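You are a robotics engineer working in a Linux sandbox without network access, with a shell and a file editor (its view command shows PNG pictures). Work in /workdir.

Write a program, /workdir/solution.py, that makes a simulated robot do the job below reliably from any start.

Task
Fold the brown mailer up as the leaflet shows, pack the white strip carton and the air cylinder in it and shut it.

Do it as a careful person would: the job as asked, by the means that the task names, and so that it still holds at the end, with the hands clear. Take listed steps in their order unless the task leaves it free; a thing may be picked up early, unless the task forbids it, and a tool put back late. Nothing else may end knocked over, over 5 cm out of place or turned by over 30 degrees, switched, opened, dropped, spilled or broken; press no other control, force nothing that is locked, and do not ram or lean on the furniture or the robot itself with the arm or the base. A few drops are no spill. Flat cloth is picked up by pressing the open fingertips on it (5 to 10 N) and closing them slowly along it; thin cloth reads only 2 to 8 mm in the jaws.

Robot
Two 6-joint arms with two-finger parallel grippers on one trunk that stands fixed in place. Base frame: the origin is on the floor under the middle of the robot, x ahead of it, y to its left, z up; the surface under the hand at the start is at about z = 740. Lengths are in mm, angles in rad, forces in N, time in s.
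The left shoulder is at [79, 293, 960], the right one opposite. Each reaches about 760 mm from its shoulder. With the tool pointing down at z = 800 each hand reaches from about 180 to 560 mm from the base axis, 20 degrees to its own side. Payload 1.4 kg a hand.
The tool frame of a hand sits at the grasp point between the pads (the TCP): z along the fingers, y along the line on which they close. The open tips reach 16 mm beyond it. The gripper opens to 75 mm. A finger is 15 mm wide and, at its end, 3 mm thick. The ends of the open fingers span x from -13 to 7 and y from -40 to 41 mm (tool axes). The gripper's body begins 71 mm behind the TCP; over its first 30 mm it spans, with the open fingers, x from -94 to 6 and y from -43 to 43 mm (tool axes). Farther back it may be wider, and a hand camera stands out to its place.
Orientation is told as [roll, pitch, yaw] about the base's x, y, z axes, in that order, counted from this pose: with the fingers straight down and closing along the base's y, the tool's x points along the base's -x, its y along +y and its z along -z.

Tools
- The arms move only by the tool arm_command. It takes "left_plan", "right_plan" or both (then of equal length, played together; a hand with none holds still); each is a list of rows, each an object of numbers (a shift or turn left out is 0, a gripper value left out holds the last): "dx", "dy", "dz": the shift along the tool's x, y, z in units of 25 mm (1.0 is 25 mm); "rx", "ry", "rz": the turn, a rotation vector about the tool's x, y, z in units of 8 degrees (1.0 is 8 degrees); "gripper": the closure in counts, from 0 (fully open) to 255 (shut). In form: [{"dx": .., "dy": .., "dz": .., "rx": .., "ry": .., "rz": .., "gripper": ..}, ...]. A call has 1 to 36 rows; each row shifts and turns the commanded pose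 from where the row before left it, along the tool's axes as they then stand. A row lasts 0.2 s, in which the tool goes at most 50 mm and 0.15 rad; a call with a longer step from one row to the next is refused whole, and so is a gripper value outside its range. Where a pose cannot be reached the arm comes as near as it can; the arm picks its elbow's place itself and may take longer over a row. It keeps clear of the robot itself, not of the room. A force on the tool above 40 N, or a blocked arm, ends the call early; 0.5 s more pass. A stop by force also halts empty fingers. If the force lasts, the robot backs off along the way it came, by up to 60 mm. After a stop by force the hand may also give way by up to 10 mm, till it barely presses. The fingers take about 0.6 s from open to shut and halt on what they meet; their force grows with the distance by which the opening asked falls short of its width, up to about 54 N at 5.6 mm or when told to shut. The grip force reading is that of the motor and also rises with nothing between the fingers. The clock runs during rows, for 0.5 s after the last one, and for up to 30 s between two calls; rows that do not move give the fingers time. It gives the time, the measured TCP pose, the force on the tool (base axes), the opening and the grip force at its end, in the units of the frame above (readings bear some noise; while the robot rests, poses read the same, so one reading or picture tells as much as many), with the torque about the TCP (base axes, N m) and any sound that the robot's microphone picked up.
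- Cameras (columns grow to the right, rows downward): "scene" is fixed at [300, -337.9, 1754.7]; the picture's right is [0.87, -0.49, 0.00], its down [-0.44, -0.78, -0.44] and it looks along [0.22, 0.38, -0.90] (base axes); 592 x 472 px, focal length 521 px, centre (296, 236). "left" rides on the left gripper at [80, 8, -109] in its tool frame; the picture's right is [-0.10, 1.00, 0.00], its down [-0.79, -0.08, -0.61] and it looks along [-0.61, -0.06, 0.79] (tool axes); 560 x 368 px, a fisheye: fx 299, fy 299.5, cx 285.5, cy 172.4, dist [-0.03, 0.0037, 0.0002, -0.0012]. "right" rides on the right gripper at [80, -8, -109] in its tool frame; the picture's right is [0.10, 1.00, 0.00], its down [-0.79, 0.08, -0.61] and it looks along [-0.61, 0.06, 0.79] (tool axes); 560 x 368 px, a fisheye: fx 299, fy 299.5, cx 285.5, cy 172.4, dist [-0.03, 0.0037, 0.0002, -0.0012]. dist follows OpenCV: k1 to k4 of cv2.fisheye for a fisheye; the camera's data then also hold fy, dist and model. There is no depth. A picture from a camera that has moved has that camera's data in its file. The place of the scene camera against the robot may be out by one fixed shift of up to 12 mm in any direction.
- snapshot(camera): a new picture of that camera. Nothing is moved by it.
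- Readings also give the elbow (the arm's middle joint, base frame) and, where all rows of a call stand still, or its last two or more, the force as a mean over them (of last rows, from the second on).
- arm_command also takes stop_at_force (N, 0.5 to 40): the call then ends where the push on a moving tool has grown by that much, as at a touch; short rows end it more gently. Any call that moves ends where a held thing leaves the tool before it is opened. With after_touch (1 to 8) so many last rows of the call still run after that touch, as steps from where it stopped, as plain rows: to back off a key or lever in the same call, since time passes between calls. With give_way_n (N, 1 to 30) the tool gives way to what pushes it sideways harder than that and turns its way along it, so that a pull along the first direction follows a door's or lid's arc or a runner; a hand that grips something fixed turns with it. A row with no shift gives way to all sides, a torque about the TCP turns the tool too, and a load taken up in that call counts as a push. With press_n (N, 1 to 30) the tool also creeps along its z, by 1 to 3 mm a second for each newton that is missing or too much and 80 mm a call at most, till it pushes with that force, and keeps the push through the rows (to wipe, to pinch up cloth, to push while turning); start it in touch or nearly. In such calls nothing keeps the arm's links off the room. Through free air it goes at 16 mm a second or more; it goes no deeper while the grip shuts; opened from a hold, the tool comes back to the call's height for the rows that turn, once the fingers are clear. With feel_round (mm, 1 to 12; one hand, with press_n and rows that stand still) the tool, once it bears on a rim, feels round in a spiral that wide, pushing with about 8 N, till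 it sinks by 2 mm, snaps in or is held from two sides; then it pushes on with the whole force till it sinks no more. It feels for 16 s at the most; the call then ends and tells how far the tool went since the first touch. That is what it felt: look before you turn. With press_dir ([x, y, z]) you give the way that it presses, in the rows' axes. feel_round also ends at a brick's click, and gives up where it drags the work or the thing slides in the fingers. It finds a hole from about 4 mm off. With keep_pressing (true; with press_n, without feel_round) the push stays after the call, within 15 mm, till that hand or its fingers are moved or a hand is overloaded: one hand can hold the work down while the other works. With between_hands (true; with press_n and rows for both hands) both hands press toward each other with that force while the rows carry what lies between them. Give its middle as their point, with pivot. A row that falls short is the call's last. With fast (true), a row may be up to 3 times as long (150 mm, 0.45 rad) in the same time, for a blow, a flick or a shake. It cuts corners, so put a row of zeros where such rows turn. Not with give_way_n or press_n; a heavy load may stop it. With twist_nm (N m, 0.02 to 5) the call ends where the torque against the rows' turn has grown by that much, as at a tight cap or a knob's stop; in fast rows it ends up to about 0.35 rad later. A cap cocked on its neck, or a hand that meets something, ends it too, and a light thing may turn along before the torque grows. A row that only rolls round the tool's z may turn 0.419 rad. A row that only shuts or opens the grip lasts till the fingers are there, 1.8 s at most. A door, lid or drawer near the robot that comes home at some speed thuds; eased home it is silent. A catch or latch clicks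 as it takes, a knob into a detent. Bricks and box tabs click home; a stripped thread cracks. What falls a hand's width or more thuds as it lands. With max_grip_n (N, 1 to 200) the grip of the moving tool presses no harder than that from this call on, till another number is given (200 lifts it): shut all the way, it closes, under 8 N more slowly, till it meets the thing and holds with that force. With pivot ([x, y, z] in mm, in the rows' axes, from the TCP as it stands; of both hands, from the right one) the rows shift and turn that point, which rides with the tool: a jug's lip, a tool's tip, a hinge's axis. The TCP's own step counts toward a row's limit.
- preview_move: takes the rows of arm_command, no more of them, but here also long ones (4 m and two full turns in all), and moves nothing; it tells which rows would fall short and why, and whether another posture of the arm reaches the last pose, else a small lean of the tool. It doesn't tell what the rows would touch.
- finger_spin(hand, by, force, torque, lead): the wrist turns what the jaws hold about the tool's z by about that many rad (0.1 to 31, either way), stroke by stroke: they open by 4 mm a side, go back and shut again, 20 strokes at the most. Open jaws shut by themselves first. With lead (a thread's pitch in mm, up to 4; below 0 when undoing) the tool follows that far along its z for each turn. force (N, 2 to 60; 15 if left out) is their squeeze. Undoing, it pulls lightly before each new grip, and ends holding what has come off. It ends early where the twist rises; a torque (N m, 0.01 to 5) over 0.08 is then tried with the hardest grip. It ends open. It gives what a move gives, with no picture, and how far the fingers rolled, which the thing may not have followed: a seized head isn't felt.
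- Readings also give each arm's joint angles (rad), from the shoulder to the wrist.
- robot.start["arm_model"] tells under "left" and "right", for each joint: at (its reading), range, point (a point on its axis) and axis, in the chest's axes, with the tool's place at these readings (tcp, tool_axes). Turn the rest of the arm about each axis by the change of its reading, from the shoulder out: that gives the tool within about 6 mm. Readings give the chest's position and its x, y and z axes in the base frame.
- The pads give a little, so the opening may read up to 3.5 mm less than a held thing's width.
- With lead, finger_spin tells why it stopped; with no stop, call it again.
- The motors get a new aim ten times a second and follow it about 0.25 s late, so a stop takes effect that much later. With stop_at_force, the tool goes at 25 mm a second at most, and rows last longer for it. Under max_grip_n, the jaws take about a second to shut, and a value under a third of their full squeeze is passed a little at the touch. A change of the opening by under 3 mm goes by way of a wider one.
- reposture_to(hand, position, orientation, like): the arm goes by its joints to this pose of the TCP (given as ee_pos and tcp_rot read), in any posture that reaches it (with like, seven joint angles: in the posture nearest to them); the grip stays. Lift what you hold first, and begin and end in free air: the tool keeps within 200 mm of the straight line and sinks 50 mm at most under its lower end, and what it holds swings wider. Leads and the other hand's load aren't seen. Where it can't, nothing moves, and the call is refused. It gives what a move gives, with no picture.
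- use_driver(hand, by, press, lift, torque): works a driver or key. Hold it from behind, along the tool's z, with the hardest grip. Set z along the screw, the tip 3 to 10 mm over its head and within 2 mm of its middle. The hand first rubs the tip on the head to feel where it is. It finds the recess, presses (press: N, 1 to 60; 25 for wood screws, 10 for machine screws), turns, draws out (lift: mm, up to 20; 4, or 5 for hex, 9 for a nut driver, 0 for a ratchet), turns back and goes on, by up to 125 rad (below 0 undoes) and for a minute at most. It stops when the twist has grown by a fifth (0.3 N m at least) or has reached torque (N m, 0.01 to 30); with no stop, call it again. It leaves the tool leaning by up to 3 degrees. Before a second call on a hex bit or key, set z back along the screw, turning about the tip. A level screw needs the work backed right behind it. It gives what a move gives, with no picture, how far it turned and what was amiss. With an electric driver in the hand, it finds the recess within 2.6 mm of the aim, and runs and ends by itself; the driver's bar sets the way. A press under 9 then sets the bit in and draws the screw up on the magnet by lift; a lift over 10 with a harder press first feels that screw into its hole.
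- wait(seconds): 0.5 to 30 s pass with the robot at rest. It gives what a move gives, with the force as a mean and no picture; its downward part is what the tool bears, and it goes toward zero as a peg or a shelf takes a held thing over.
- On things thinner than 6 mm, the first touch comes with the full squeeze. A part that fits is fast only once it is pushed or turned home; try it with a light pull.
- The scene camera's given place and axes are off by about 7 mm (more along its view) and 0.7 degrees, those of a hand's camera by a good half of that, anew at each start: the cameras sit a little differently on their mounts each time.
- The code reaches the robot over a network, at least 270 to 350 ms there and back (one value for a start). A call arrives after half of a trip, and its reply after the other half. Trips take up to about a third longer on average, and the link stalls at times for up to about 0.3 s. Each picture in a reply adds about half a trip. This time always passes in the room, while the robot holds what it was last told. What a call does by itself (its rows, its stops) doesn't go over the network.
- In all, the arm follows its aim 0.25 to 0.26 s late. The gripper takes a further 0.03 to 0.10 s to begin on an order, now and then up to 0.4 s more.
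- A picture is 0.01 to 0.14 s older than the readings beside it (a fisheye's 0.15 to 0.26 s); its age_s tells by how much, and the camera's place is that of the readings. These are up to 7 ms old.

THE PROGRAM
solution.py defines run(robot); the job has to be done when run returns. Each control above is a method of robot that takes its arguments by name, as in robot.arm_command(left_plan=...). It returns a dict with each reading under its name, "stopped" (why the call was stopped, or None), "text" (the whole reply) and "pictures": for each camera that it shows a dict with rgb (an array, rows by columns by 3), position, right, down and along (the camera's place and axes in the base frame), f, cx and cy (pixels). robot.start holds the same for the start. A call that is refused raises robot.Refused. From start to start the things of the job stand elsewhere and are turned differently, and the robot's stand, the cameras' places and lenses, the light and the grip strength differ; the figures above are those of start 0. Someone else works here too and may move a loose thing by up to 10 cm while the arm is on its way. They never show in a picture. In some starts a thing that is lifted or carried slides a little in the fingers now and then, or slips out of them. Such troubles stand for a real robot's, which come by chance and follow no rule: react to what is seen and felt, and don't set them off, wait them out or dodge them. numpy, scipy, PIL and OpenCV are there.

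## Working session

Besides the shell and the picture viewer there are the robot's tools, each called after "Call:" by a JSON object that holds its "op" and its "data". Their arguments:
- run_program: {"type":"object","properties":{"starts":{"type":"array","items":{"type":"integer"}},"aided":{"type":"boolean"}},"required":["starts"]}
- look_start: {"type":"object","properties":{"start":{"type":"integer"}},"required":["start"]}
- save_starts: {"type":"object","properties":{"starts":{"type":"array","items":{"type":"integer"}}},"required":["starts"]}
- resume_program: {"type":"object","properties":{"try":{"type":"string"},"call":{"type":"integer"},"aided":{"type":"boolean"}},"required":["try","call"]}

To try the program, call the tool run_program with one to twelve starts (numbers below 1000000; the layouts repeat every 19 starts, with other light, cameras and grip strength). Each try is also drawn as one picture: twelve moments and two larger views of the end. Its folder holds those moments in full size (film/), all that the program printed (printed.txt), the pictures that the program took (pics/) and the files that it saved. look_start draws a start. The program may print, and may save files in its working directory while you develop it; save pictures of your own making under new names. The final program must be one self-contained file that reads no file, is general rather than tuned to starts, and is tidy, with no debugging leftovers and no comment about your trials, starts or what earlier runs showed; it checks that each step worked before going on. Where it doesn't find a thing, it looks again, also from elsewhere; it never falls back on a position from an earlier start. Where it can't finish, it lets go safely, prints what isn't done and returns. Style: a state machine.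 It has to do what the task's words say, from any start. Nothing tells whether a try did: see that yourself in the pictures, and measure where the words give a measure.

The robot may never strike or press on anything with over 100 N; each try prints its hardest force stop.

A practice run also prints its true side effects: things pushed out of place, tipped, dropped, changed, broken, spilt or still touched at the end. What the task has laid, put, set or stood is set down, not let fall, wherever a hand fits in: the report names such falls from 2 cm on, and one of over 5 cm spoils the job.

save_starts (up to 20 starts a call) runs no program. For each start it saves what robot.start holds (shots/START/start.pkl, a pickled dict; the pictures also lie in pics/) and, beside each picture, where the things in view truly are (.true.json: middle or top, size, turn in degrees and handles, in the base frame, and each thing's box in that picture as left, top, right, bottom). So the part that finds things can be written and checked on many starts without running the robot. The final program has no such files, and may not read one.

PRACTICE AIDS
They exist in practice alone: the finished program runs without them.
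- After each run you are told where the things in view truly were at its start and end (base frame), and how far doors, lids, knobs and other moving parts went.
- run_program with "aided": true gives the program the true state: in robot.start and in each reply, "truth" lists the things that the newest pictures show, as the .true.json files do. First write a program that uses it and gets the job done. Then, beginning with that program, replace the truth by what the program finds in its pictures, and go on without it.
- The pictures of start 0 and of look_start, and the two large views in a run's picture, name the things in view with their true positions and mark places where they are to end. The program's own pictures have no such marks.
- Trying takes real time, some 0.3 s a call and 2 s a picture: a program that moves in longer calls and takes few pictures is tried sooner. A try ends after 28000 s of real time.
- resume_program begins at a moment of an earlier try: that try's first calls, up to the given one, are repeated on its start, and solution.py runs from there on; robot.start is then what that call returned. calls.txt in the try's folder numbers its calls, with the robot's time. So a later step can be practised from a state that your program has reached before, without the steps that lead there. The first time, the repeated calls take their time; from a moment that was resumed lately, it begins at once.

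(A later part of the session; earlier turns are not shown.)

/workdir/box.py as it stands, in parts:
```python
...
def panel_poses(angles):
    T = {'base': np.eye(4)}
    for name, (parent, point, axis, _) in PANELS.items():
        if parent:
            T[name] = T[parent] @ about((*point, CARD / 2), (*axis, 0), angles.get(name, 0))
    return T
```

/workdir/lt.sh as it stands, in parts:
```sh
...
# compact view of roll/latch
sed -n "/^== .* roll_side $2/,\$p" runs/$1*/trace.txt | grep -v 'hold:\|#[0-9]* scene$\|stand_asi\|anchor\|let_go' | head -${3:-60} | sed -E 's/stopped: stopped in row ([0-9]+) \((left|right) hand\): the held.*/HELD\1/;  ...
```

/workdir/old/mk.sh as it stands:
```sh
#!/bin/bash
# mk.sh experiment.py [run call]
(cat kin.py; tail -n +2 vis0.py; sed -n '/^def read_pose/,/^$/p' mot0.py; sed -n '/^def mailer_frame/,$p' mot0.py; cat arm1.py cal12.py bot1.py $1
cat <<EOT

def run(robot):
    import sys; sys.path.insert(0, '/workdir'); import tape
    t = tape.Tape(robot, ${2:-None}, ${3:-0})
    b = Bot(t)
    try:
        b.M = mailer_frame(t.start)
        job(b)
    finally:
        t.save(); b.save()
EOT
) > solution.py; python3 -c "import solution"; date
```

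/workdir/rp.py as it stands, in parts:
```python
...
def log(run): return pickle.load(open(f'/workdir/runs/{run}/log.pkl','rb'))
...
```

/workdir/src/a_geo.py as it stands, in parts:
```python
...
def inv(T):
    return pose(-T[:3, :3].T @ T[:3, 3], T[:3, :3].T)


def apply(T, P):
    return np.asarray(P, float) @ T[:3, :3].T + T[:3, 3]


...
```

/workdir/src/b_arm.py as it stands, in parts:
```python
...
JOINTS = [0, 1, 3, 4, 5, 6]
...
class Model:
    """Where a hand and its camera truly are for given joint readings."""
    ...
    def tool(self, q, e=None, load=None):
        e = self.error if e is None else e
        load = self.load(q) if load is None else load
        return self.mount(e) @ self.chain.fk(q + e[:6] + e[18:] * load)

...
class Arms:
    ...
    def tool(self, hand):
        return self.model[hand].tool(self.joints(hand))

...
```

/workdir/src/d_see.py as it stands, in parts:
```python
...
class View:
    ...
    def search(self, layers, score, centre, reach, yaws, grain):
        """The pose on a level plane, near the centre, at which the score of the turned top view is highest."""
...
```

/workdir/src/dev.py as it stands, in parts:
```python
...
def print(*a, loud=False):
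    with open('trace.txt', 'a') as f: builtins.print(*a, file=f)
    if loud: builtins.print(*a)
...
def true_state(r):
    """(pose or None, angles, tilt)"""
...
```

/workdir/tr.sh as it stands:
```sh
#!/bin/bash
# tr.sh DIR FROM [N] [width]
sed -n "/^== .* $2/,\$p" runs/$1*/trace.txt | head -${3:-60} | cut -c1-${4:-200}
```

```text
truly, at the end (base frame, mm): brown mailer middle [376.0, 128.0, 741.0], turned -68.0 degrees; white strip carton middle [407.0, 133.0, 753.0], turned -70.0 degrees; brown mailer inside top [380.0, 130.0, 743.0], turned -68.0 degrees; air cylinder middle [657.0, 276.0, 749.0], turned 0.0 degrees; brown mailer left lid wing middle [395.0, 260.0, 862.0], turned to 1.0 degrees (shut 90.0, open 0.0); leaflet middle [347.0, 521.0, 873.0], turned -178.0 degrees; brown mailer tuck flap middle [440.0, 154.0, 947.0], turned to -0.8 degrees (shut 90.0, open 0.0); brown mailer left wall top middle [338.0, 221.0, 805.0], turned to 76.9 degrees (shut 90.0, open 0.0); brown mailer left back ear middle [372.0, 235.0, 774.0], turned to 89.5 degrees (shut 90.0, open 0.0); brown mailer left outer wall middle [337.0, 224.0, 773.0], turned to 89.6 degrees (shut 90.0, open 0.0); brown mailer left inner wall middle [340.0, 218.0, 775.0], turned to 102.3 degrees (shut 90.0, open 0.0); brown mailer left front ear middle [305.0, 207.0, 775.0], turned to 89.5 degrees (shut 90.0, open 0.0); brown mailer lid middle [438.0, 153.0, 862.0], turned to 5.1 degrees (shut 90.0, open 0.0); red plug gauge middle [532.0, -558.0, 782.0], turned -90.0 degrees; brown mailer back wall middle [434.0, 152.0, 773.0], turned to 83.7 degrees (shut 90.0, open 0.0); green plug gauge middle [532.0, -628.0, 782.0], turned -90.0 degrees
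truly, parts that move: brown mailer right front ear turns from 90 (shut) to 0 (open) degrees: -0 at the start, -4.7 to 147.5 on the way, 89.6 at the end; brown mailer front wall turns from 90 (shut) to 0 (open) degrees: 0 at the start, 0 to 137 on the way, 83.3 at the end; brown mailer right outer wall turns from 90 (shut) to 0 (open) degrees: -0 at the start, -0 to 90.4 on the way, 89.6 at the end; brown mailer right wall top turns from 90 (shut) to 0 (open) degrees: 0 at the start, 0 to 80.3 on the way, 78.8 at the end; brown mailer right inner wall turns from 90 (shut) to 0 (open) degrees: 0 at the start, 0 to 135 on the way, 100.4 at the end; brown mailer left front ear turns from 90 (shut) to 0 (open) degrees: -0 at the start, -4.7 to 149.1 on the way, 89.5 at the end; brown mailer right back ear turns from 90 (shut) to 0 (open) degrees: 0 at the start, -8.2 to 136.6 on the way, 89.5 at the end; brown mailer left outer wall turns from 90 (shut) to 0 (open) degrees: -0 at the start, -0.6 to 90.6 on the way, 89.6 at the end
TROUBLE 347 pack carton the carton lies out of reach [('pack', 1605), ('transfer', 1163), ('pick', 1127)]
TROUBLE 353 pack cylinder a pose is out of the left arm's reach (row 1 (row 1: the arm would meet the robot's body; short by 3 [('pack', 1600), ('ready', 1433), ('move', 940)]
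TROUBLE 365 pack cylinder a pose is out of the left arm's reach (row 1 (row 1: the arm would meet the robot's body; short by 3 [('pack', 1600), ('ready', 1433), ('move', 940)]
TROUBLE 377 pack cylinder a pose is out of the left arm's reach (row 1 (row 1: the arm would meet the robot's body; short by 3 [('pack', 1600), ('ready', 1433), ('move', 940)]
TROUBLE 389 pack cylinder a pose is out of the left arm's reach (row 1 (row 1: the arm would meet the robot's body; short by 3 [('pack', 1600), ('ready', 1433), ('move', 940)]
TROUBLE 401 pack cylinder a pose is out of the left arm's reach (row 1 (row 1: the arm would meet the robot's body; short by 3 [('pack', 1600), ('ready', 1433), ('move', 940)]
TROUBLE 413 pack cylinder a pose is out of the left arm's reach (row 1 (row 1: the arm would meet the robot's body; short by 3 [('pack', 1600), ('ready', 1433), ('move', 940)]
TROUBLE 425 pack cylinder a pose is out of the left arm's reach (row 1 (row 1: the arm would meet the robot's body; short by 3 [('pack', 1600), ('ready', 1433), ('move', 940)]
TROUBLE 437 pack cylinder a pose is out of the left arm's reach (row 1 (row 1: the arm would meet the robot's body; short by 3 [('pack', 1600), ('ready', 1433), ('move', 940)]
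TROUBLE 449 pack cylinder a pose is out of the left arm's reach (row 1 (row 1: the arm would meet the robot's body; short by 3 [('pack', 1600), ('ready', 1433), ('move', 940)]
TROUBLE 461 pack cylinder a pose is out of the left arm's reach (row 1 (row 1: the arm would meet the robot's body; short by 3 [('pack', 1600), ('ready', 1433), ('move', 940)]
END pack cylinder t=1181 ['M(376,128,22.0)', 'B=84', 'flap=-1', 'LBe=90', 'LFe=90', 'Li=102', 'Lo=90', 'Lt=77', 'Lw=1', 'lid=5']

start 70: the program ran to its end; ended at 1019 s after 398 calls; force stops 0; side effects: none; picture: runs/059_start70/film.png
truly, at the start (base frame, mm): brown mailer middle [237.0, -3.0, 741.0], turned -84.0 degrees; white strip carton middle [483.0, -280.0, 750.0], turned -22.0 degrees; brown mailer inside top [241.0, -2.0, 743.0], turned -84.0 degrees; air cylinder middle [222.0, 322.0, 749.0], turned -94.0 degrees; red plug gauge middle [382.0, -458.0, 782.0], turned -90.0 degrees; green plug gauge middle [382.0, -528.0, 782.0], turned -90.0 degrees; brown mailer left back ear middle [312.0, 132.0, 741.0], turned to 0.0 degrees (shut 90.0, open 0.0); brown mailer left outer wall middle [222.0, 131.0, 741.0], turned to -0.0 degrees (shut 90.0, open 0.0); brown mailer left wall top middle [218.0, 166.0, 741.0], turned to 0.0 degrees (shut 90.0, open 0.0); brown mailer left inner wall middle [215.0, 200.0, 741.0], turned to 0.0 degrees (shut 90.0, open 0.0); brown mailer left lid wing middle [403.0, 131.0, 741.0], turned to 0.0 degrees (shut 90.0, open 0.0); brown mailer back wall middle [327.0, 7.0, 741.0], turned to -0.0 degrees (shut 90.0, open 0.0); yellow oil bottle middle [412.0, -602.0, 790.0], turned -90.0 degrees; brown mailer left front ear middle [134.0, 113.0,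 741.0], turned to -0.0 degrees (shut 90.0, open 0.0); brown mailer lid middle [415.0, 16.0, 741.0], turned to -0.0 degrees (shut 90.0, open 0.0); brown mailer front wall middle [147.0, -13.0, 741.0], turned to 0.0 degrees (shut 90.0, open 0.0)
truly, at the end (base frame, mm): brown mailer middle [398.0, 18.0, 741.0], turned -90.0 degrees; white strip carton middle [426.0, 13.0, 753.0], turned 86.0 degrees; brown mailer inside top [402.0, 18.0, 743.0], turned -90.0 degrees; air cylinder middle [379.0, 4.0, 752.0], turned -89.0 degrees; green plug gauge middle [382.0, -528.0, 782.0], turned -90.0 degrees; red plug gauge middle [382.0, -458.0, 782.0], turned -90.0 degrees; leaflet middle [195.0, 611.0, 873.0], turned 180.0 degrees; yellow oil bottle middle [412.0, -602.0, 790.0], turned -90.0 degrees; brown mailer left wall top middle [398.0, 118.0, 805.0], turned to 74.9 degrees (shut 90.0, open 0.0); brown mailer left front ear middle [362.0, 118.0, 775.0], turned to 89.5 degrees (shut 90.0, open 0.0); brown mailer left outer wall middle [398.0, 121.0, 773.0], turned to 89.7 degrees (shut 90.0, open 0.0); brown mailer left inner wall middle [398.0, 114.0, 775.0], turned to 104.3 degrees (shut 90.0, open 0.0); brown mailer left lid wing middle [399.0, 110.0, 779.0], turned to 89.1 degrees (shut 90.0, open 0.0); brown mailer left back ear middle [431.0, 118.0, 772.0], turned to 89.5 degrees (shut 90.0, open 0.0)
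truly, parts that move: brown mailer left back ear turns from 90 (shut) to 0 (open) degrees: 0 at the start, -10.3 to 143 on the way, 89.5 at the end; brown mailer left outer wall turns from 90 (shut) to 0 (open) degrees: -0 at the start, -0 to 90.6 on the way, 89.7 at the end; brown mailer left wall top turns from 90 (shut) to 0 (open) degrees: 0 at the start, 0 to 79.9 on the way, 74.9 at the end; brown mailer left inner wall turns from 90 (shut) to 0 (open) degrees: 0 at the start, 0 to 131.6 on the way, 104.3 at the end; brown mailer left lid wing turns from 90 (shut) to 0 (open) degrees: 0 at the start, -0.1 to 152.9 on the way, 89.1 at the end; brown mailer back wall turns from 90 (shut) to 0 (open) degrees: -0 at the start, -0 to 139.8 on the way, 90.4 at the end; brown mailer left front ear turns from 90 (shut) to 0 (open) degrees: -0 at the start, -5.7 to 151.5 on the way, 89.5 at the end; brown mailer lid turns from 90 (shut) to 0 (open) degrees: -0 at the start, -0 to 92 on the way, 91.9 at the end
END tuck t=1018 ['M(398,18,0.0)', 'LBe=90', 'LFe=90', 'Li=104', 'Lo=90', 'Lt=75', 'Lw=89']

start 71: the program ran to its end; ended at 1124 s after 419 calls; force stops 0; side effects: ws no go tipped; ws no go was pushed out of place; picture: runs/059_start71/film.png
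truly, at the start (base frame, mm): brown mailer middle [404.0, 7.0, 741.0], turned -117.0 degrees; white strip carton middle [688.0, -392.0, 750.0], turned 51.0 degrees; brown mailer inside top [408.0, 6.0, 743.0], turned -117.0 degrees; air cylinder middle [419.0, 340.0, 749.0], turned -118.0 degrees; brown mailer left front ear middle [383.0, 160.0, 741.0], turned to -0.0 degrees (shut 90.0, open 0.0); brown mailer left outer wall middle [466.0, 127.0, 741.0], turned to -0.0 degrees (shut 90.0, open 0.0); brown mailer left wall top middle [482.0, 158.0, 741.0], turned to 0.0 degrees (shut 90.0, open 0.0); brown mailer front wall middle [324.0, 49.0, 741.0], turned to 0.0 degrees (shut 90.0, open 0.0); brown mailer left inner wall middle [498.0, 189.0, 741.0], turned to 0.0 degrees (shut 90.0, open 0.0); brown mailer left back ear middle [541.0, 79.0, 741.0], turned to 0.0 degrees (shut 90.0, open 0.0); brown mailer back wall middle [485.0, -34.0, 741.0], turned to -0.0 degrees (shut 90.0, open 0.0); brown mailer right front ear middle [267.0, -64.0, 741.0], turned to -0.0 degrees (shut 90.0, open 0.0); brown mailer right outer wall middle [342.0, -113.0, 741.0], turned to -0.0 degrees (shut 90.0, open 0.0); red plug gauge middle [532.0, -508.0, 782.0], turned -90.0 degrees; brown mailer left lid wing middle [617.0, 27.0, 741.0], turned to 0.0 degrees (shut 90.0, open 0.0); green plug gauge middle [532.0, -578.0, 782.0], turned -90.0 degrees
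truly, at the end (base frame, mm): brown mailer middle [415.0, 2.0, 741.0], turned -91.0 degrees; white strip carton middle [445.0, -6.0, 753.0], turned 86.0 degrees; brown mailer inside top [419.0, 2.0, 743.0], turned -91.0 degrees; air cylinder middle [394.0, 15.0, 752.0], turned 88.0 degrees; leaflet middle [345.0, 561.0, 873.0], turned 180.0 degrees; brown mailer left wall top middle [416.0, 102.0, 805.0], turned to 78.2 degrees (shut 90.0, open 0.0); green plug gauge middle [532.0, -578.0, 782.0], turned -90.0 degrees; brown mailer left front ear middle [380.0, 102.0, 774.0], turned to 89.5 degrees (shut 90.0, open 0.0); brown mailer left outer wall middle [416.0, 105.0, 773.0], turned to 89.6 degrees (shut 90.0, open 0.0); brown mailer left inner wall middle [416.0, 98.0, 775.0], turned to 101.0 degrees (shut 90.0, open 0.0); brown mailer left lid wing middle [420.0, 94.0, 779.0], turned to 89.1 degrees (shut 90.0, open 0.0); brown mailer left back ear middle [450.0, 101.0, 773.0], turned to 89.5 degrees (shut 90.0, open 0.0); red plug gauge middle [536.0, -459.0, 750.0], turned 65.0 degrees; yellow oil bottle middle [562.0, -652.0, 790.0], turned -90.0 degrees
truly, parts that move: brown mailer left front ear turns from 90 (shut) to 0 (open) degrees: -0 at the start, -4.8 to 149.5 on the way, 89.5 at the end; brown mailer left outer wall turns from 90 (shut) to 0 (open) degrees: -0 at the start, -0.8 to 90.6 on the way, 89.6 at the end; brown mailer left wall top turns from 90 (shut) to 0 (open) degrees: 0 at the start, 0 to 80.2 on the way, 78.2 at the end; brown mailer front wall turns from 90 (shut) to 0 (open) degrees: 0 at the start, 0 to 137.1 on the way, 83.4 at the end; brown mailer left inner wall turns from 90 (shut) to 0 (open) degrees: 0 at the start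, -0.1 to 128.7 on the way, 101 at the end; brown mailer left back ear turns from 90 (shut) to 0 (open) degrees: 0 at the start, -7.5 to 142.1 on the way, 89.5 at the end; brown mailer back wall turns from 90 (shut) to 0 (open) degrees: -0 at the start, -0 to 138.5 on the way, 88 at the end; brown mailer right front ear turns from 90 (shut) to 0 (open) degrees: -0 at the start, -4.8 to 144.3 on the way, 89.6 at the end
END tuck t=1123 ['M(415,2,-1.0)', 'LBe=90', 'LFe=90', 'Li=101', 'Lo=90', 'Lt=78', 'Lw=89']

start 72: the program ran to its end; ended at 1199 s after 443 calls; force stops 0; side effects: none; picture: runs/059_start72/film.png
truly, at the start (base frame, mm): brown mailer middle [398.0, 80.0, 741.0], turned -59.0 degrees; white strip carton middle [493.0, -311.0, 750.0], turned 63.0 degrees; brown mailer inside top [401.0, 82.0, 743.0], turned -59.0 degrees; air cylinder middle [455.0, 320.0, 749.0], turned 66.0 degrees; brown mailer right front ear middle [387.0, -74.0, 741.0], turned to -0.0 degrees (shut 90.0, open 0.0); leaflet middle [295.0, 611.0, 873.0], turned 180.0 degrees; brown mailer front wall middle [321.0, 33.0, 741.0], turned to 0.0 degrees (shut 90.0, open 0.0); brown mailer right outer wall middle [468.0, -36.0, 741.0], turned to -0.0 degrees (shut 90.0, open 0.0); brown mailer right wall top middle [486.0, -66.0, 741.0], turned to 0.0 degrees (shut 90.0, open 0.0); brown mailer right inner wall middle [503.0, -95.0, 741.0], turned to 0.0 degrees (shut 90.0, open 0.0); brown mailer right back ear middle [539.0, 18.0, 741.0], turned to 0.0 degrees (shut 90.0, open 0.0); brown mailer left front ear middle [256.0, 142.0, 741.0], turned to -0.0 degrees (shut 90.0, open 0.0); brown mailer left inner wall middle [292.0, 254.0, 741.0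], turned to 0.0 degrees (shut 90.0, open 0.0); brown mailer back wall middle [475.0, 127.0, 741.0], turned to -0.0 degrees (shut 90.0, open 0.0); brown mailer left wall top middle [310.0, 225.0, 741.0], turned to 0.0 degrees (shut 90.0, open 0.0); brown mailer left outer wall middle [328.0, 195.0, 741.0], turned to -0.0 degrees (shut 90.0, open 0.0)
truly, at the end (base frame, mm): brown mailer middle [401.0, 22.0, 741.0], turned -94.0 degrees; white strip carton middle [431.0, 13.0, 753.0], turned 84.0 degrees; brown mailer inside top [405.0, 22.0, 743.0], turned -94.0 degrees; air cylinder middle [377.0, 12.0, 752.0], turned -93.0 degrees; leaflet middle [295.0, 611.0, 873.0], turned 180.0 degrees; green plug gauge middle [482.0, -528.0, 782.0], turned -90.0 degrees; red plug gauge middle [482.0, -458.0, 782.0], turned -90.0 degrees; brown mailer left wall top middle [408.0, 122.0, 805.0], turned to 77.9 degrees (shut 90.0, open 0.0); yellow oil bottle middle [512.0, -602.0, 790.0], turned -90.0 degrees; brown mailer left front ear middle [372.0, 124.0, 774.0], turned to 89.5 degrees (shut 90.0, open 0.0); brown mailer left lid wing middle [407.0, 114.0, 790.0], turned to 88.8 degrees (shut 90.0, open 0.0); brown mailer left outer wall middle [408.0, 125.0, 773.0], turned to 89.7 degrees (shut 90.0, open 0.0); brown mailer left inner wall middle [408.0, 118.0, 775.0], turned to 101.3 degrees (shut 90.0, open 0.0); brown mailer left back ear middle [442.0, 119.0, 772.0], turned to 89.5 degrees (shut 90.0, open 0.0)
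truly, parts that move: brown mailer right front ear turns from 90 (shut) to 0 (open) degrees: -0 at the start, -12.5 to 147.1 on the way, 89.6 at the end; brown mailer front wall turns from 90 (shut) to 0 (open) degrees: 0 at the start, 0 to 140.9 on the way, 83.4 at the end; brown mailer right outer wall turns from 90 (shut) to 0 (open) degrees: -0 at the start, -0 to 90.4 on the way, 89.6 at the end; brown mailer right wall top turns from 90 (shut) to 0 (open) degrees: 0 at the start, -0.1 to 80.8 on the way, 78.9 at the end; brown mailer right inner wall turns from 90 (shut) to 0 (open) degrees: 0 at the start, 0 to 135.8 on the way, 100.4 at the end; brown mailer right back ear turns from 90 (shut) to 0 (open) degrees: 0 at the start, -6.5 to 136.6 on the way, 89.5 at the end; brown mailer left front ear turns from 90 (shut) to 0 (open) degrees: -0 at the start, -12.5 to 148.7 on the way, 89.5 at the end; brown mailer left inner wall turns from 90 (shut) to 0 (open) degrees: 0 at the start, 0 to 130.4 on the way, 101.3 at the end
TROUBLE 329 pack carton the mailer does not look as it should [('pack', 1616), ('review', 1426), ('see', 994)]
TROUBLE 356 pack cylinder the mailer does not look as it should [('pack', 1616), ('review', 1426), ('see', 994)]
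TROUBLE 381 wing left the mailer does not look as it should [('wing', 1644), ('review', 1426), ('see', 994)]
END tuck t=1198 ['M(401,22,-4.0)', 'LBe=90', 'LFe=90', 'Li=101', 'Lo=90', 'Lt=78', 'Lw=89']

start 73: the program ran to its end; ended at 1020 s after 397 calls; force stops 0; side effects: none; picture: runs/059_start73/film.png
truly, at the start (base frame, mm): brown mailer middle [349.0, -28.0, 741.0], turned -73.0 degrees; white strip carton middle [549.0, -312.0, 750.0], turned -122.0 degrees; brown mailer inside top [353.0, -26.0, 743.0], turned -73.0 degrees; air cylinder middle [518.0, 346.0, 749.0], turned -21.0 degrees; leaflet middle [295.0, 561.0, 873.0], turned 180.0 degrees; brown mailer right front ear middle [301.0, -174.0, 741.0], turned to -0.0 degrees (shut 90.0, open 0.0); brown mailer right outer wall middle [388.0, -157.0, 741.0], turned to -0.0 degrees (shut 90.0, open 0.0); brown mailer front wall middle [263.0, -54.0, 741.0], turned to 0.0 degrees (shut 90.0, open 0.0); brown mailer right wall top middle [399.0, -190.0, 741.0], turned to 0.0 degrees (shut 90.0, open 0.0); brown mailer right inner wall middle [409.0, -223.0, 741.0], turned to 0.0 degrees (shut 90.0, open 0.0); brown mailer right back ear middle [471.0, -122.0, 741.0], turned to 0.0 degrees (shut 90.0, open 0.0); brown mailer back wall middle [436.0, -1.0, 741.0], turned to -0.0 degrees (shut 90.0, open 0.0); brown mailer left front ear middle [227.0, 67.0, 741.0], turned to -0.0 degrees (shut 90.0, open 0.0); brown mailer left outer wall middle [310.0, 102.0, 741.0], turned to -0.0 degrees (shut 90.0, open 0.0); brown mailer right lid wing middle [555.0, -85.0, 741.0], turned to 0.0 degrees (shut 90.0, open 0.0); brown mailer lid middle [521.0, 25.0, 741.0], turned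 to -0.0 degrees (shut 90.0, open 0.0)
truly, at the end (base frame, mm): brown mailer middle [385.0, 18.0, 741.0], turned -94.0 degrees; white strip carton middle [417.0, 18.0, 753.0], turned -94.0 degrees; brown mailer inside top [389.0, 18.0, 743.0], turned -94.0 degrees; air cylinder middle [362.0, 12.0, 752.0], turned -94.0 degrees; leaflet middle [295.0, 561.0, 873.0], turned 180.0 degrees; green plug gauge middle [482.0, -578.0, 782.0], turned -90.0 degrees; red plug gauge middle [482.0, -508.0, 782.0], turned -90.0 degrees; brown mailer left wall top middle [393.0, 118.0, 805.0], turned to 74.1 degrees (shut 90.0, open 0.0); brown mailer left lid wing middle [388.0, 111.0, 795.0], turned to 88.9 degrees (shut 90.0, open 0.0); brown mailer left front ear middle [356.0, 121.0, 775.0], turned to 89.5 degrees (shut 90.0, open 0.0); brown mailer left outer wall middle [393.0, 121.0, 773.0], turned to 89.8 degrees (shut 90.0, open 0.0); brown mailer left inner wall middle [392.0, 114.0, 775.0], turned to 105.0 degrees (shut 90.0, open 0.0); yellow oil bottle middle [512.0, -652.0, 790.0], turned -90.0 degrees; brown mailer left back ear middle [425.0, 116.0, 771.0], turned to 89.6 degrees (shut 90.0, open 0.0)
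truly, parts that move: brown mailer right front ear turns from 90 (shut) to 0 (open) degrees: -0 at the start, -5.3 to 144.8 on the way, 89.8 at the end; brown mailer right outer wall turns from 90 (shut) to 0 (open) degrees: -0 at the start, -0 to 90.5 on the way, 89.7 at the end; brown mailer front wall turns from 90 (shut) to 0 (open) degrees: 0 at the start, 0 to 137.4 on the way, 83.3 at the end; brown mailer right wall top turns from 90 (shut) to 0 (open) degrees: 0 at the start, -0.1 to 80.8 on the way, 78.8 at the end; brown mailer right inner wall turns from 90 (shut) to 0 (open) degrees: 0 at the start, 0 to 135.3 on the way, 100.4 at the end; brown mailer right back ear turns from 90 (shut) to 0 (open) degrees: 0 at the start, -8.7 to 138.7 on the way, 89.5 at the end; brown mailer back wall turns from 90 (shut) to 0 (open) degrees: -0 at the start, -0.1 to 139.1 on the way, 91.2 at the end; brown mailer left front ear turns from 90 (shut) to 0 (open) degrees: -0 at the start, -5.3 to 147.3 on the way, 89.5 at the end
END tuck t=1020 ['M(385,18,-4.0)', 'LBe=90', 'LFe=90', 'Li=105', 'Lo=90', 'Lt=74', 'Lw=89']

start 74: the program ran to its end; ended at 1025 s after 384 calls; force stops 0; side effects: none; picture: runs/059_start74/film.png
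truly, at the start (base frame, mm): brown mailer middle [298.0, -78.0, 741.0], turned -55.0 degrees; white strip carton middle [450.0, -396.0, 750.0], turned 138.0 degrees; brown mailer inside top [302.0, -76.0, 743.0], turned -55.0 degrees; air cylinder middle [353.0, 300.0, 749.0], turned 133.0 degrees; brown mailer right outer wall middle [375.0, -189.0, 741.0], turned to -0.0 degrees (shut 90.0, open 0.0); brown mailer right wall top middle [395.0, -218.0, 741.0], turned to 0.0 degrees (shut 90.0, open 0.0); brown mailer right front ear middle [297.0, -233.0, 741.0], turned to -0.0 degrees (shut 90.0, open 0.0); brown mailer right inner wall middle [415.0, -246.0, 741.0], turned to 0.0 degrees (shut 90.0, open 0.0); brown mailer left back ear middle [300.0, 76.0, 741.0], turned to 0.0 degrees (shut 90.0, open 0.0); brown mailer left outer wall middle [222.0, 33.0, 741.0], turned to -0.0 degrees (shut 90.0, open 0.0); brown mailer left wall top middle [202.0, 62.0, 741.0], turned to 0.0 degrees (shut 90.0, open 0.0); brown mailer right back ear middle [444.0, -131.0, 741.0], turned to 0.0 degrees (shut 90.0, open 0.0); brown mailer left inner wall middle [182.0, 90.0, 741.0], turned to 0.0 degrees (shut 90.0, open 0.0); brown mailer front wall middle [224.0, -129.0, 741.0], turned to 0.0 degrees (shut 90.0, open 0.0); brown mailer left lid wing middle [381.0, 119.0, 741.0], turned to 0.0 degrees (shut 90.0, open 0.0); brown mailer back wall middle [373.0, -26.0, 741.0], turned to -0.0 degrees (shut 90.0, open 0.0)
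truly, at the end (base frame, mm): brown mailer middle [384.0, 21.0, 741.0], turned -89.0 degrees; white strip carton middle [414.0, 18.0, 753.0], turned -92.0 degrees; brown mailer inside top [388.0, 21.0, 743.0], turned -89.0 degrees; air cylinder middle [363.0, 31.0, 752.0], turned 91.0 degrees; leaflet middle [245.0, 561.0, 873.0], turned 180.0 degrees; red plug gauge middle [432.0, -508.0, 782.0], turned -90.0 degrees; green plug gauge middle [432.0, -578.0, 782.0], turned -90.0 degrees; yellow oil bottle middle [462.0, -652.0, 790.0], turned -90.0 degrees; brown mailer left wall top middle [383.0, 121.0, 805.0], turned to 78.2 degrees (shut 90.0, open 0.0); brown mailer left lid wing middle [379.0, 114.0, 793.0], turned to 88.8 degrees (shut 90.0, open 0.0); brown mailer left front ear middle [346.0, 121.0, 774.0], turned to 89.6 degrees (shut 90.0, open 0.0); brown mailer left outer wall middle [382.0, 125.0, 773.0], turned to 89.7 degrees (shut 90.0, open 0.0); brown mailer left inner wall middle [383.0, 117.0, 775.0], turned to 101.0 degrees (shut 90.0, open 0.0); brown mailer left back ear middle [415.0, 122.0, 771.0], turned to 89.5 degrees (shut 90.0, open 0.0)
truly, parts that move: brown mailer right outer wall turns from 90 (shut) to 0 (open) degrees: -0 at the start, -0 to 90.5 on the way, 89.7 at the end; brown mailer right wall top turns from 90 (shut) to 0 (open) degrees: 0 at the start, 0 to 80.5 on the way, 78.4 at the end; brown mailer right front ear turns from 90 (shut) to 0 (open) degrees: -0 at the start, -8.9 to 148 on the way, 89.6 at the end; brown mailer right inner wall turns from 90 (shut) to 0 (open) degrees: 0 at the start, 0 to 135.5 on the way, 100.8 at the end; brown mailer left back ear turns from 90 (shut) to 0 (open) degrees: 0 at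 the start, -9.5 to 142.5 on the way, 89.5 at the end; brown mailer left outer wall turns from 90 (shut) to 0 (open) degrees: -0 at the start, -0 to 90.5 on the way, 89.7 at the end; brown mailer left wall top turns from 90 (shut) to 0 (open) degrees: 0 at the start, -0.2 to 80.3 on the way, 78.2 at the end; brown mailer right back ear turns from 90 (shut) to 0 (open) degrees: 0 at the start, -9.5 to 135.7 on the way, 89.5 at the end
END tuck t=1025 ['M(384,21,1.0)', 'LBe=90', 'LFe=90', 'Li=101', 'Lo=90', 'Lt=78', 'Lw=89']

start 75: the program ran to its end; ended at 1038 s after 390 calls; force stops 0; side effects: none; picture: runs/059_start75/film.png
truly, at the start (base frame, mm): brown mailer middle [398.0, 30.0, 742.0], turned -109.0 degrees; white strip carton middle [615.0, -351.0, 750.0], turned -3.0 degrees; brown mailer inside top [402.0, 29.0, 743.0], turned -109.0 degrees; air cylinder middle [395.0, 284.0, 751.0], turned 98.0 degrees; red plug gauge middle [532.0, -508.0, 782.0], turned -90.0 degrees; green plug gauge middle [532.0, -578.0, 782.0], turned -90.0 degrees; brown mailer front wall middle [313.0, 60.0, 741.0], turned to 0.0 degrees (shut 90.0, open 0.0); brown mailer left front ear middle [356.0, 179.0, 741.0], turned to -0.0 degrees (shut 90.0, open 0.0); yellow oil bottle middle [562.0, -652.0, 790.0], turned -90.0 degrees; brown mailer right front ear middle [272.0, -59.0, 741.0], turned to 0.0 degrees (shut 90.0, open 0.0); brown mailer left outer wall middle [443.0, 157.0, 741.0], turned to -0.0 degrees (shut 90.0, open 0.0); brown mailer left wall top middle [455.0, 190.0, 741.0], turned to 0.0 degrees (shut 90.0, open 0.0); brown mailer right outer wall middle [353.0, -97.0, 742.0], turned to -0.0 degrees (shut 90.0, open 0.0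); brown mailer left inner wall middle [466.0, 222.0, 741.0], turned to 0.0 degrees (shut 90.0, open 0.0); brown mailer right wall top middle [342.0, -130.0, 742.0], turned to -0.0 degrees (shut 90.0, open 0.0); brown mailer back wall middle [484.0, 0.0, 742.0], turned to -0.0 degrees (shut 90.0, open 0.0)
truly, at the end (base frame, mm): brown mailer middle [409.0, 15.0, 741.0], turned -91.0 degrees; white strip carton middle [440.0, 1.0, 753.0], turned 87.0 degrees; brown mailer inside top [413.0, 15.0, 743.0], turned -91.0 degrees; air cylinder middle [387.0, 25.0, 752.0], turned 88.0 degrees; leaflet middle [345.0, 561.0, 873.0], turned 180.0 degrees; brown mailer left wall top middle [411.0, 115.0, 805.0], turned to 78.0 degrees (shut 90.0, open 0.0); red plug gauge middle [532.0, -508.0, 782.0], turned -90.0 degrees; green plug gauge middle [532.0, -578.0, 782.0], turned -90.0 degrees; brown mailer left front ear middle [374.0, 115.0, 774.0], turned to 89.5 degrees (shut 90.0, open 0.0); brown mailer left outer wall middle [411.0, 118.0, 773.0], turned to 89.6 degrees (shut 90.0, open 0.0); brown mailer left inner wall middle [411.0, 111.0, 775.0], turned to 101.2 degrees (shut 90.0, open 0.0); brown mailer left lid wing middle [416.0, 106.0, 779.0], turned to 90.1 degrees (shut 90.0, open 0.0); brown mailer left back ear middle [445.0, 114.0, 773.0], turned to 89.5 degrees (shut 90.0, open 0.0)
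truly, parts that move: brown mailer front wall turns from 90 (shut) to 0 (open) degrees: 0 at the start, 0 to 137.4 on the way, 83.4 at the end; brown mailer left front ear turns from 90 (shut) to 0 (open) degrees: -0 at the start, -5.4 to 148.8 on the way, 89.5 at the end; brown mailer right front ear turns from 90 (shut) to 0 (open) degrees: 0 at the start, -5.4 to 144.8 on the way, 89.5 at the end; brown mailer left outer wall turns from 90 (shut) to 0 (open) degrees: -0 at the start, -0.7 to 90.6 on the way, 89.6 at the end; brown mailer left wall top turns from 90 (shut) to 0 (open) degrees: 0 at the start, 0 to 79.9 on the way, 78 at the end; brown mailer right outer wall turns from 90 (shut) to 0 (open) degrees: -0 at the start, -0 to 90.4 on the way, 89.6 at the end; brown mailer left inner wall turns from 90 (shut) to 0 (open) degrees: 0 at the start, -0.1 to 129.4 on the way, 101.2 at the end; brown mailer right wall top turns from 90 (shut) to 0 (open) degrees: -0 at the start, -0 to 80.6 on the way, 78.7 at the end
END tuck t=1038 ['M(409,15,-1.0)', 'LBe=90', 'LFe=90', 'Li=101', 'Lo=90', 'Lt=78', 'Lw=90']
```

```bash
cd /workdir && cat > tk.py <<'E'
"""compact tuck table"""
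from rp import *
import glob
for d in sorted(glob.glob(f'runs/{sys.argv[1]}_start*')):
    L=log(d[5:]); A={}; o=[]; M=None
    for tag,r,info in L:
        m,a,t=SOL.true_state(r); A.update(a); M=m if m is not None else M
        if tag.startswith('go') and re.search('bend_flap:1|take_wedg:[579]|tuck:',tag) and not r.get('stopped'):
            o.append('%s:%.0f/%.0f'%(tag.split(':')[1],A.get('back',0)+A.get('lid',0),A.get('flap',0)))
    print(d[-2:],*o,'| end B%.0f lid%.0f flap%.0f'%(A['back'],A['lid'],A['flap']), 'w%.0f %.0f'%(A['left wing'],A['right wing']))
E
python3 tk.py 059; tail -qn1 runs/059_start*/printed.txt | cut -c1-40 | head -3; for s in 66 73; do ./tr.sh 059_start$s tuck 40 130 | sed 's/ [LR][FB]e=[0-9]*//g; s/stopped: stopped/STOP/' | grep -E "take_wedg:9|tuck:|see 0" | grep -v "#"; done
```

```text
60 10:111/97 5:111/98 7:112/95 9:114/99 9:114/106 9:111/108 16:153/105 19:158/97 19:162/94 19:163/94 26:164/93 29:182/84 30:182/84 31:182/84 32:182/84 | end B87 lid95 flap84 w89 89
62 10:111/97 5:111/98 7:111/96 9:113/103 9:113/112 9:112/124 16:148/120 19:154/118 19:159/117 19:161/117 26:168/94 29:182/86 30:182/86 31:182/86 32:182/86 | end B89 lid94 flap86 w89 89
65 10:109/98 5:109/99 7:111/96 9:115/99 9:115/105 9:115/115 16:154/110 19:159/105 19:162/104 19:164/100 26:165/95 29:182/85 30:182/85 31:182/85 32:182/85 | end B89 lid94 flap85 w89 89
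66 10:106/103 5:106/104 7:108/100 9:109/112 9:106/125 9:102/136 16:140/138 19:147/138 19:154/137 19:160/136 26:170/91 29:182/85 30:182/85 31:170/92 32:170/92 | end B88 lid83 flap92 w89 89
67 10:110/99 5:110/100 7:110/99 9:113/110 9:110/122 9:109/131 16:147/129 19:152/127 19:157/126 19:160/125 26:168/94 29:182/86 30:182/86 31:182/86 32:182/86 | end B89 lid93 flap86 w89 89
68 | end B84 lid5 flap-1 w1 -1
70 10:107/101 5:107/102 7:106/101 9:108/109 9:105/117 9:104/132 16:138/135 19:145/135 19:156/132 19:159/131 26:168/95 29:182/87 30:182/87 31:182/87 32:182/87 | end B90 lid92 flap87 w89 89
71 10:111/97 5:111/98 7:111/93 9:112/95 9:114/104 9:112/110 16:154/108 19:159/103 19:162/98 19:162/94 26:165/94 29:182/85 30:182/85 31:182/85 32:182/85 | end B88 lid94 flap85 w89 89
72 10:106/102 5:106/103 7:108/101 9:107/109 9:104/126 9:102/137 16:137/140 19:144/140 19:154/138 19:159/138 26:170/93 29:182/85 30:182/85 31:171/93 32:171/93 | end B88 lid83 flap93 w89 89
73 10:107/101 5:108/101 7:110/98 9:111/103 9:111/110 9:105/132 16:136/144 19:143/144 19:152/144 19:159/143 26:172/95 29:182/88 30:182/88 31:166/97 32:166/97 | end B91 lid75 flap97 w89 89
74 10:110/99 5:110/100 7:110/98 9:112/106 9:108/115 9:103/138 16:134/145 19:141/142 19:151/148 19:156/149 26:168/100 29:182/90 30:182/90 31:169/97 32:169/97 | end B91 lid78 flap97 w89 89
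75 10:109/99 5:109/100 7:110/94 9:112/101 9:115/109 9:114/117 16:153/115 19:157/110 19:161/108 19:163/107 26:167/92 29:182/83 30:182/83 31:182/83 32:182/83 | end B86 lid96 flap83 w90 89
END tuck t=1128 ['M(413,14,-2.0)', 'LBe=
END tuck t=1274 ['M(383,24,0.0)', 'LBe=9
END tuck t=1003 ['M(408,30,2.0)', 'LBe=9
363 take_wedg:9 r(42,-0,149)d(-0,-4,-3)F(-0,1,5)w34 M(409,16,-2.1) B=86 flap=112 Li=101
364 take_wedg:9 r(42,-0,151)d(1,-5,-7)F(-6,-1,3)w30 M(406,16,-2.4) flap=125 lid=20
365 take_wedg:9 r(42,-0,154)d(0,-4,-7)F(-4,-0,1)w25 M(403,16,-2.3) flap=135 lid=17 STOP in row 2 (right hand): the hel
366 take_wedg:9 r(42,-0,154)d(1,-4,-8)F(-2,0,3)w24 M(401,17,-2.1) flap=136 lid=16
368 tuck:16 r(-9,-0,113)d(5,-1,6)F(-2,-2,5)w24 M(402,17,-2.3) flap=138 lid=53 Rw=88
370 tuck:19 r(-14,0,103)d(4,0,8)F(-1,0,3)w24 Li=101 lid=60
371 tuck:19 r(-17,-0,92)d(4,2,9)F(-1,-0,4)w24 M(405,18,-2.6) flap=137 lid=68
372 tuck:19 r(-18,0,87)d(2,1,5)F(-2,-0,4)w24g5 M(406,19,-2.6) flap=136 lid=74 Rw=89
374 tuck:26 r(-20,-0,83)d(-1,-4,-2)F(-1,-1,2)w43 M(405,18,-2.1) B=87 flap=91 Lw=89 lid=83
376 tuck:29 r(-24,0,62)d(-3,-9,-2)F(-1,-1,13)w64 M(403,17,-1.8) B=88 flap=85 lid=95
377 tuck:30
378 tuck:31 r(-24,0,94)d(-1,-5,-7)F(0,0,-2)w64 M(404,18,-2.1) flap=92 Lw=89 lid=83
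379 tuck:32
   see 0.90 5646 M(399,16,-1.9) err(-0.3,-2.1,-0.3)
   see 0.75 5130 M(399,16,-2.1) err(0.1,-1.4,-0.6)
   see 0.81 5488 M(399,16,-1.8) err(-0.1,-2.2,-0.3)
   see 0.89 5650 M(399,16,-1.9) err(-0.2,-2.1,-0.4) lid=88/? flap=87/? Lw=89/89 Rw=89/89
375 take_wedg:9 r(42,0,149)d(-1,-2,-0)F(-2,-0,5)w36 M(397,19,-3.9) B=88 flap=103
376 take_wedg:9 r(42,0,149)d(-2,-2,-1)F(-3,-2,5)w31g4 flap=110
377 take_wedg:9 r(42,0,149)d(-2,-0,3)F(1,0,2)w25 M(396,20,-3.1) B=89 flap=118 lid=20 STOP in row 3 (right hand): the h
378 take_wedg:9 r(42,0,149)d(1,-3,-3)F(-4,-3,5)w26g8 M(391,20,-3.4) flap=132 lid=16
380 tuck:16 r(-9,0,113)d(11,-1,7)F(3,2,3)w24 M(390,20,-3.9) B=91 flap=144 lid=45
382 tuck:19 r(-14,0,103)d(9,1,9)F(2,1,4)w24 lid=52
383 tuck:19 r(-17,-0,91)d(7,1,10)F(-2,-1,4)w25 M(391,21,-3.9) lid=61
384 tuck:19 r(-18,0,86)d(6,1,7)F(-0,-0,4)w25g4 M(392,21,-3.8) flap=143 lid=68
386 tuck:26 r(-20,0,81)d(1,-5,-4)F(1,-0,2)w43 M(391,20,-3.9) flap=95 lid=80
388 tuck:29 r(-24,0,62)d(-1,-10,-2)F(-4,-4,13)w64 M(385,18,-3.9) flap=88 lid=91
389 tuck:30
390 tuck:31 r(-24,0,94)d(2,-5,-8)F(-0,-0,-1)w64 M(385,18,-4.0) flap=97 lid=75
391 tuck:32
   see 0.96 6200 M(386,25,-4.0) err(-1.2,2.6,-0.2)
   see 0.71 5583 M(387,25,-4.2) err(-0.8,2.8,-0.4)
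   see 0.87 6207 M(386,25,-4.0) err(-1.1,2.7,-0.1)
   see 0.96 6200 M(386,25,-4.0) err(-1.1,2.6,-0.2) lid=90/? flap=86/? Lw=89/89 Rw=89/89
```

```bash
cd /workdir && cat > tk2.py <<'E'
"""far jaw in the true lid's frame"""
from rp import *
import glob
for d in sorted(glob.glob(f'runs/{sys.argv[1]}_start*')):
    L=log(d[5:]); A={}; o=[]; M=None
    for tag,r,info in L:
        m,a,t=SOL.true_state(r); A.update(a); M=m if m is not None else M
        if tag.startswith('go') and re.search(sys.argv[2],tag) and not r.get('stopped'):
            mod=Model(L[0][1],'right'); mod.error=info['err']['right']; T=mod.tool(np.array(r['right_joint angles'])[JOINTS]); w=r['right_width']
            P=apply(inv(info['G']@M@panel_poses(A)['lid'])@T,[(6,w/2,16),(6,-w/2,16)]); B=apply(inv(info['box'])@T,(6,w/2,16))
            o.append('[%.0f/%.0f s%.0f n%.0f z%.0f w%.0f]'%(A['back']+A['lid'],A['flap'],237-P[0,0],P[0,2],B[2],w))
    if o: print(d[-2:],*o)
E
python3 tk2.py 059 'take_wedg:[59]|tuck:16'; for s in 60 66; do sed -n '/^== .* tuck/,$p' runs/059_start$s/trace.txt | grep -E "^[0-9]+ take_wedg:[459]" | grep -oE "r\([^ ]*" | tr '\n' ' '; echo; done
```

```text
60 [111/98 s6 n36 z154 w42] [114/99 s7 n29 z152 w36] [114/106 s8 n24 z153 w31] [111/108 s8 n19 z158 w24] [153/105 s5 n21 z97 w24]
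62 [111/98 s4 n35 z156 w42] [113/103 s7 n28 z153 w36] [113/112 s10 n23 z153 w30] [112/124 s13 n19 z152 w24] [148/120 s13 n21 z102 w24]
65 [109/99 s7 n34 z156 w42] [115/99 s6 n26 z152 w36] [115/105 s9 n21 z152 w29] [115/115 s11 n16 z152 w24] [154/110 s8 n19 z96 w24]
66 [106/104 s10 n37 z155 w42] [109/112 s13 n29 z152 w34] [106/125 s19 n25 z149 w30] [102/136 s23 n21 z150 w24] [140/138 s25 n23 z106 w24]
67 [110/100 s5 n35 z156 w42] [113/110 s9 n26 z152 w36] [110/122 s15 n24 z151 w29] [109/131 s17 n19 z151 w25] [147/129 s15 n21 z102 w25]
70 [107/102 s8 n36 z157 w42] [108/109 s12 n30 z154 w36] [105/117 s15 n29 z153 w33] [104/132 s20 n21 z151 w24] [138/135 s23 n24 z108 w25]
71 [111/98 s5 n35 z155 w42] [112/95 s4 n29 z157 w36] [114/104 s8 n23 z153 w30] [112/110 s10 n19 z156 w25] [154/108 s7 n21 z93 w25]
72 [106/103 s9 n37 z156 w43] [107/109 s12 n33 z154 w39] [104/126 s19 n26 z151 w30] [102/137 s23 n21 z151 w24] [137/140 s26 n25 z108 w25]
73 [108/101 s8 n36 z155 w42] [111/103 s8 n29 z154 w36] [111/110 s10 n24 z153 w31] [105/132 s21 n21 z150 w26] [136/144 s31 n25 z106 w24]
74 [110/100 s7 n35 z154 w42] [112/106 s10 n30 z152 w36] [108/115 s14 n27 z152 w33] [103/138 s24 n21 z149 w23] [134/145 s31 n27 z108 w25]
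75 [109/100 s7 n36 z155 w42] [112/101 s6 n28 z155 w36] [115/109 s9 n22 z152 w30] [114/117 s12 n19 z151 w25] [153/115 s10 n20 z95 w24]
r(21,0,152)d(0,0,4)F(-1,0,1)w70 r(42,0,149)d(-1,-3,-2)F(-2,-1,5)w42 r(42,0,149)d(-3,-4,-3)F(-2,-1,4)w36 r(42,0,151)d(-5,-3,-4)F(-2,-0,4)w31g4 r(42,0,152)d(-5,-1,-0)F(-5,-3,0)w27g5 r(42,0,152)d(-7,-0,3)F(-0,0,2)w24 r(42,0,152)d(-5,-1,1)F(-2,0,7)w24 
r(21,0,152)d(-1,-1,4)F(0,0,0)w70 r(42,-0,149)d(1,-4,-0)F(-0,0,4)w42 r(42,-0,149)d(-0,-4,-3)F(-0,1,5)w34 r(42,-0,151)d(1,-5,-7)F(-6,-1,3)w30 r(42,-0,154)d(0,-4,-7)F(-4,-0,1)w25 r(42,-0,154)d(1,-4,-8)F(-2,0,3)w24 
```

```bash
cd /workdir && ls old | tail -5 && cp -r src old/src_059 && wc -l src/*.py && cat mk.sh
```

```text
t5.py
t6.py
t7.py
t8.py
t9.py
  147 src/a_geo.py
  298 src/b_arm.py
   35 src/c_box.py
  337 src/d_see.py
   96 src/dev.py
  912 src/e_job.py
 1825 total
#!/bin/bash
# mk.sh FIRST LAST [run call]   (- for none)
q() { [ "$1" = "-" ] && echo None || echo "'$1'"; }
(cat src/[a-y]_*.py | sed 's/#% //'; cat src/dev.py; [ -f src/over.py ] && cat src/over.py
echo "FIRST=$(q "$1"); LAST=$(q "$2"); RESUME=${3:+('$3',$4)}${3:+ or }None") > solution.py; python3 -c "import solution"; date
```

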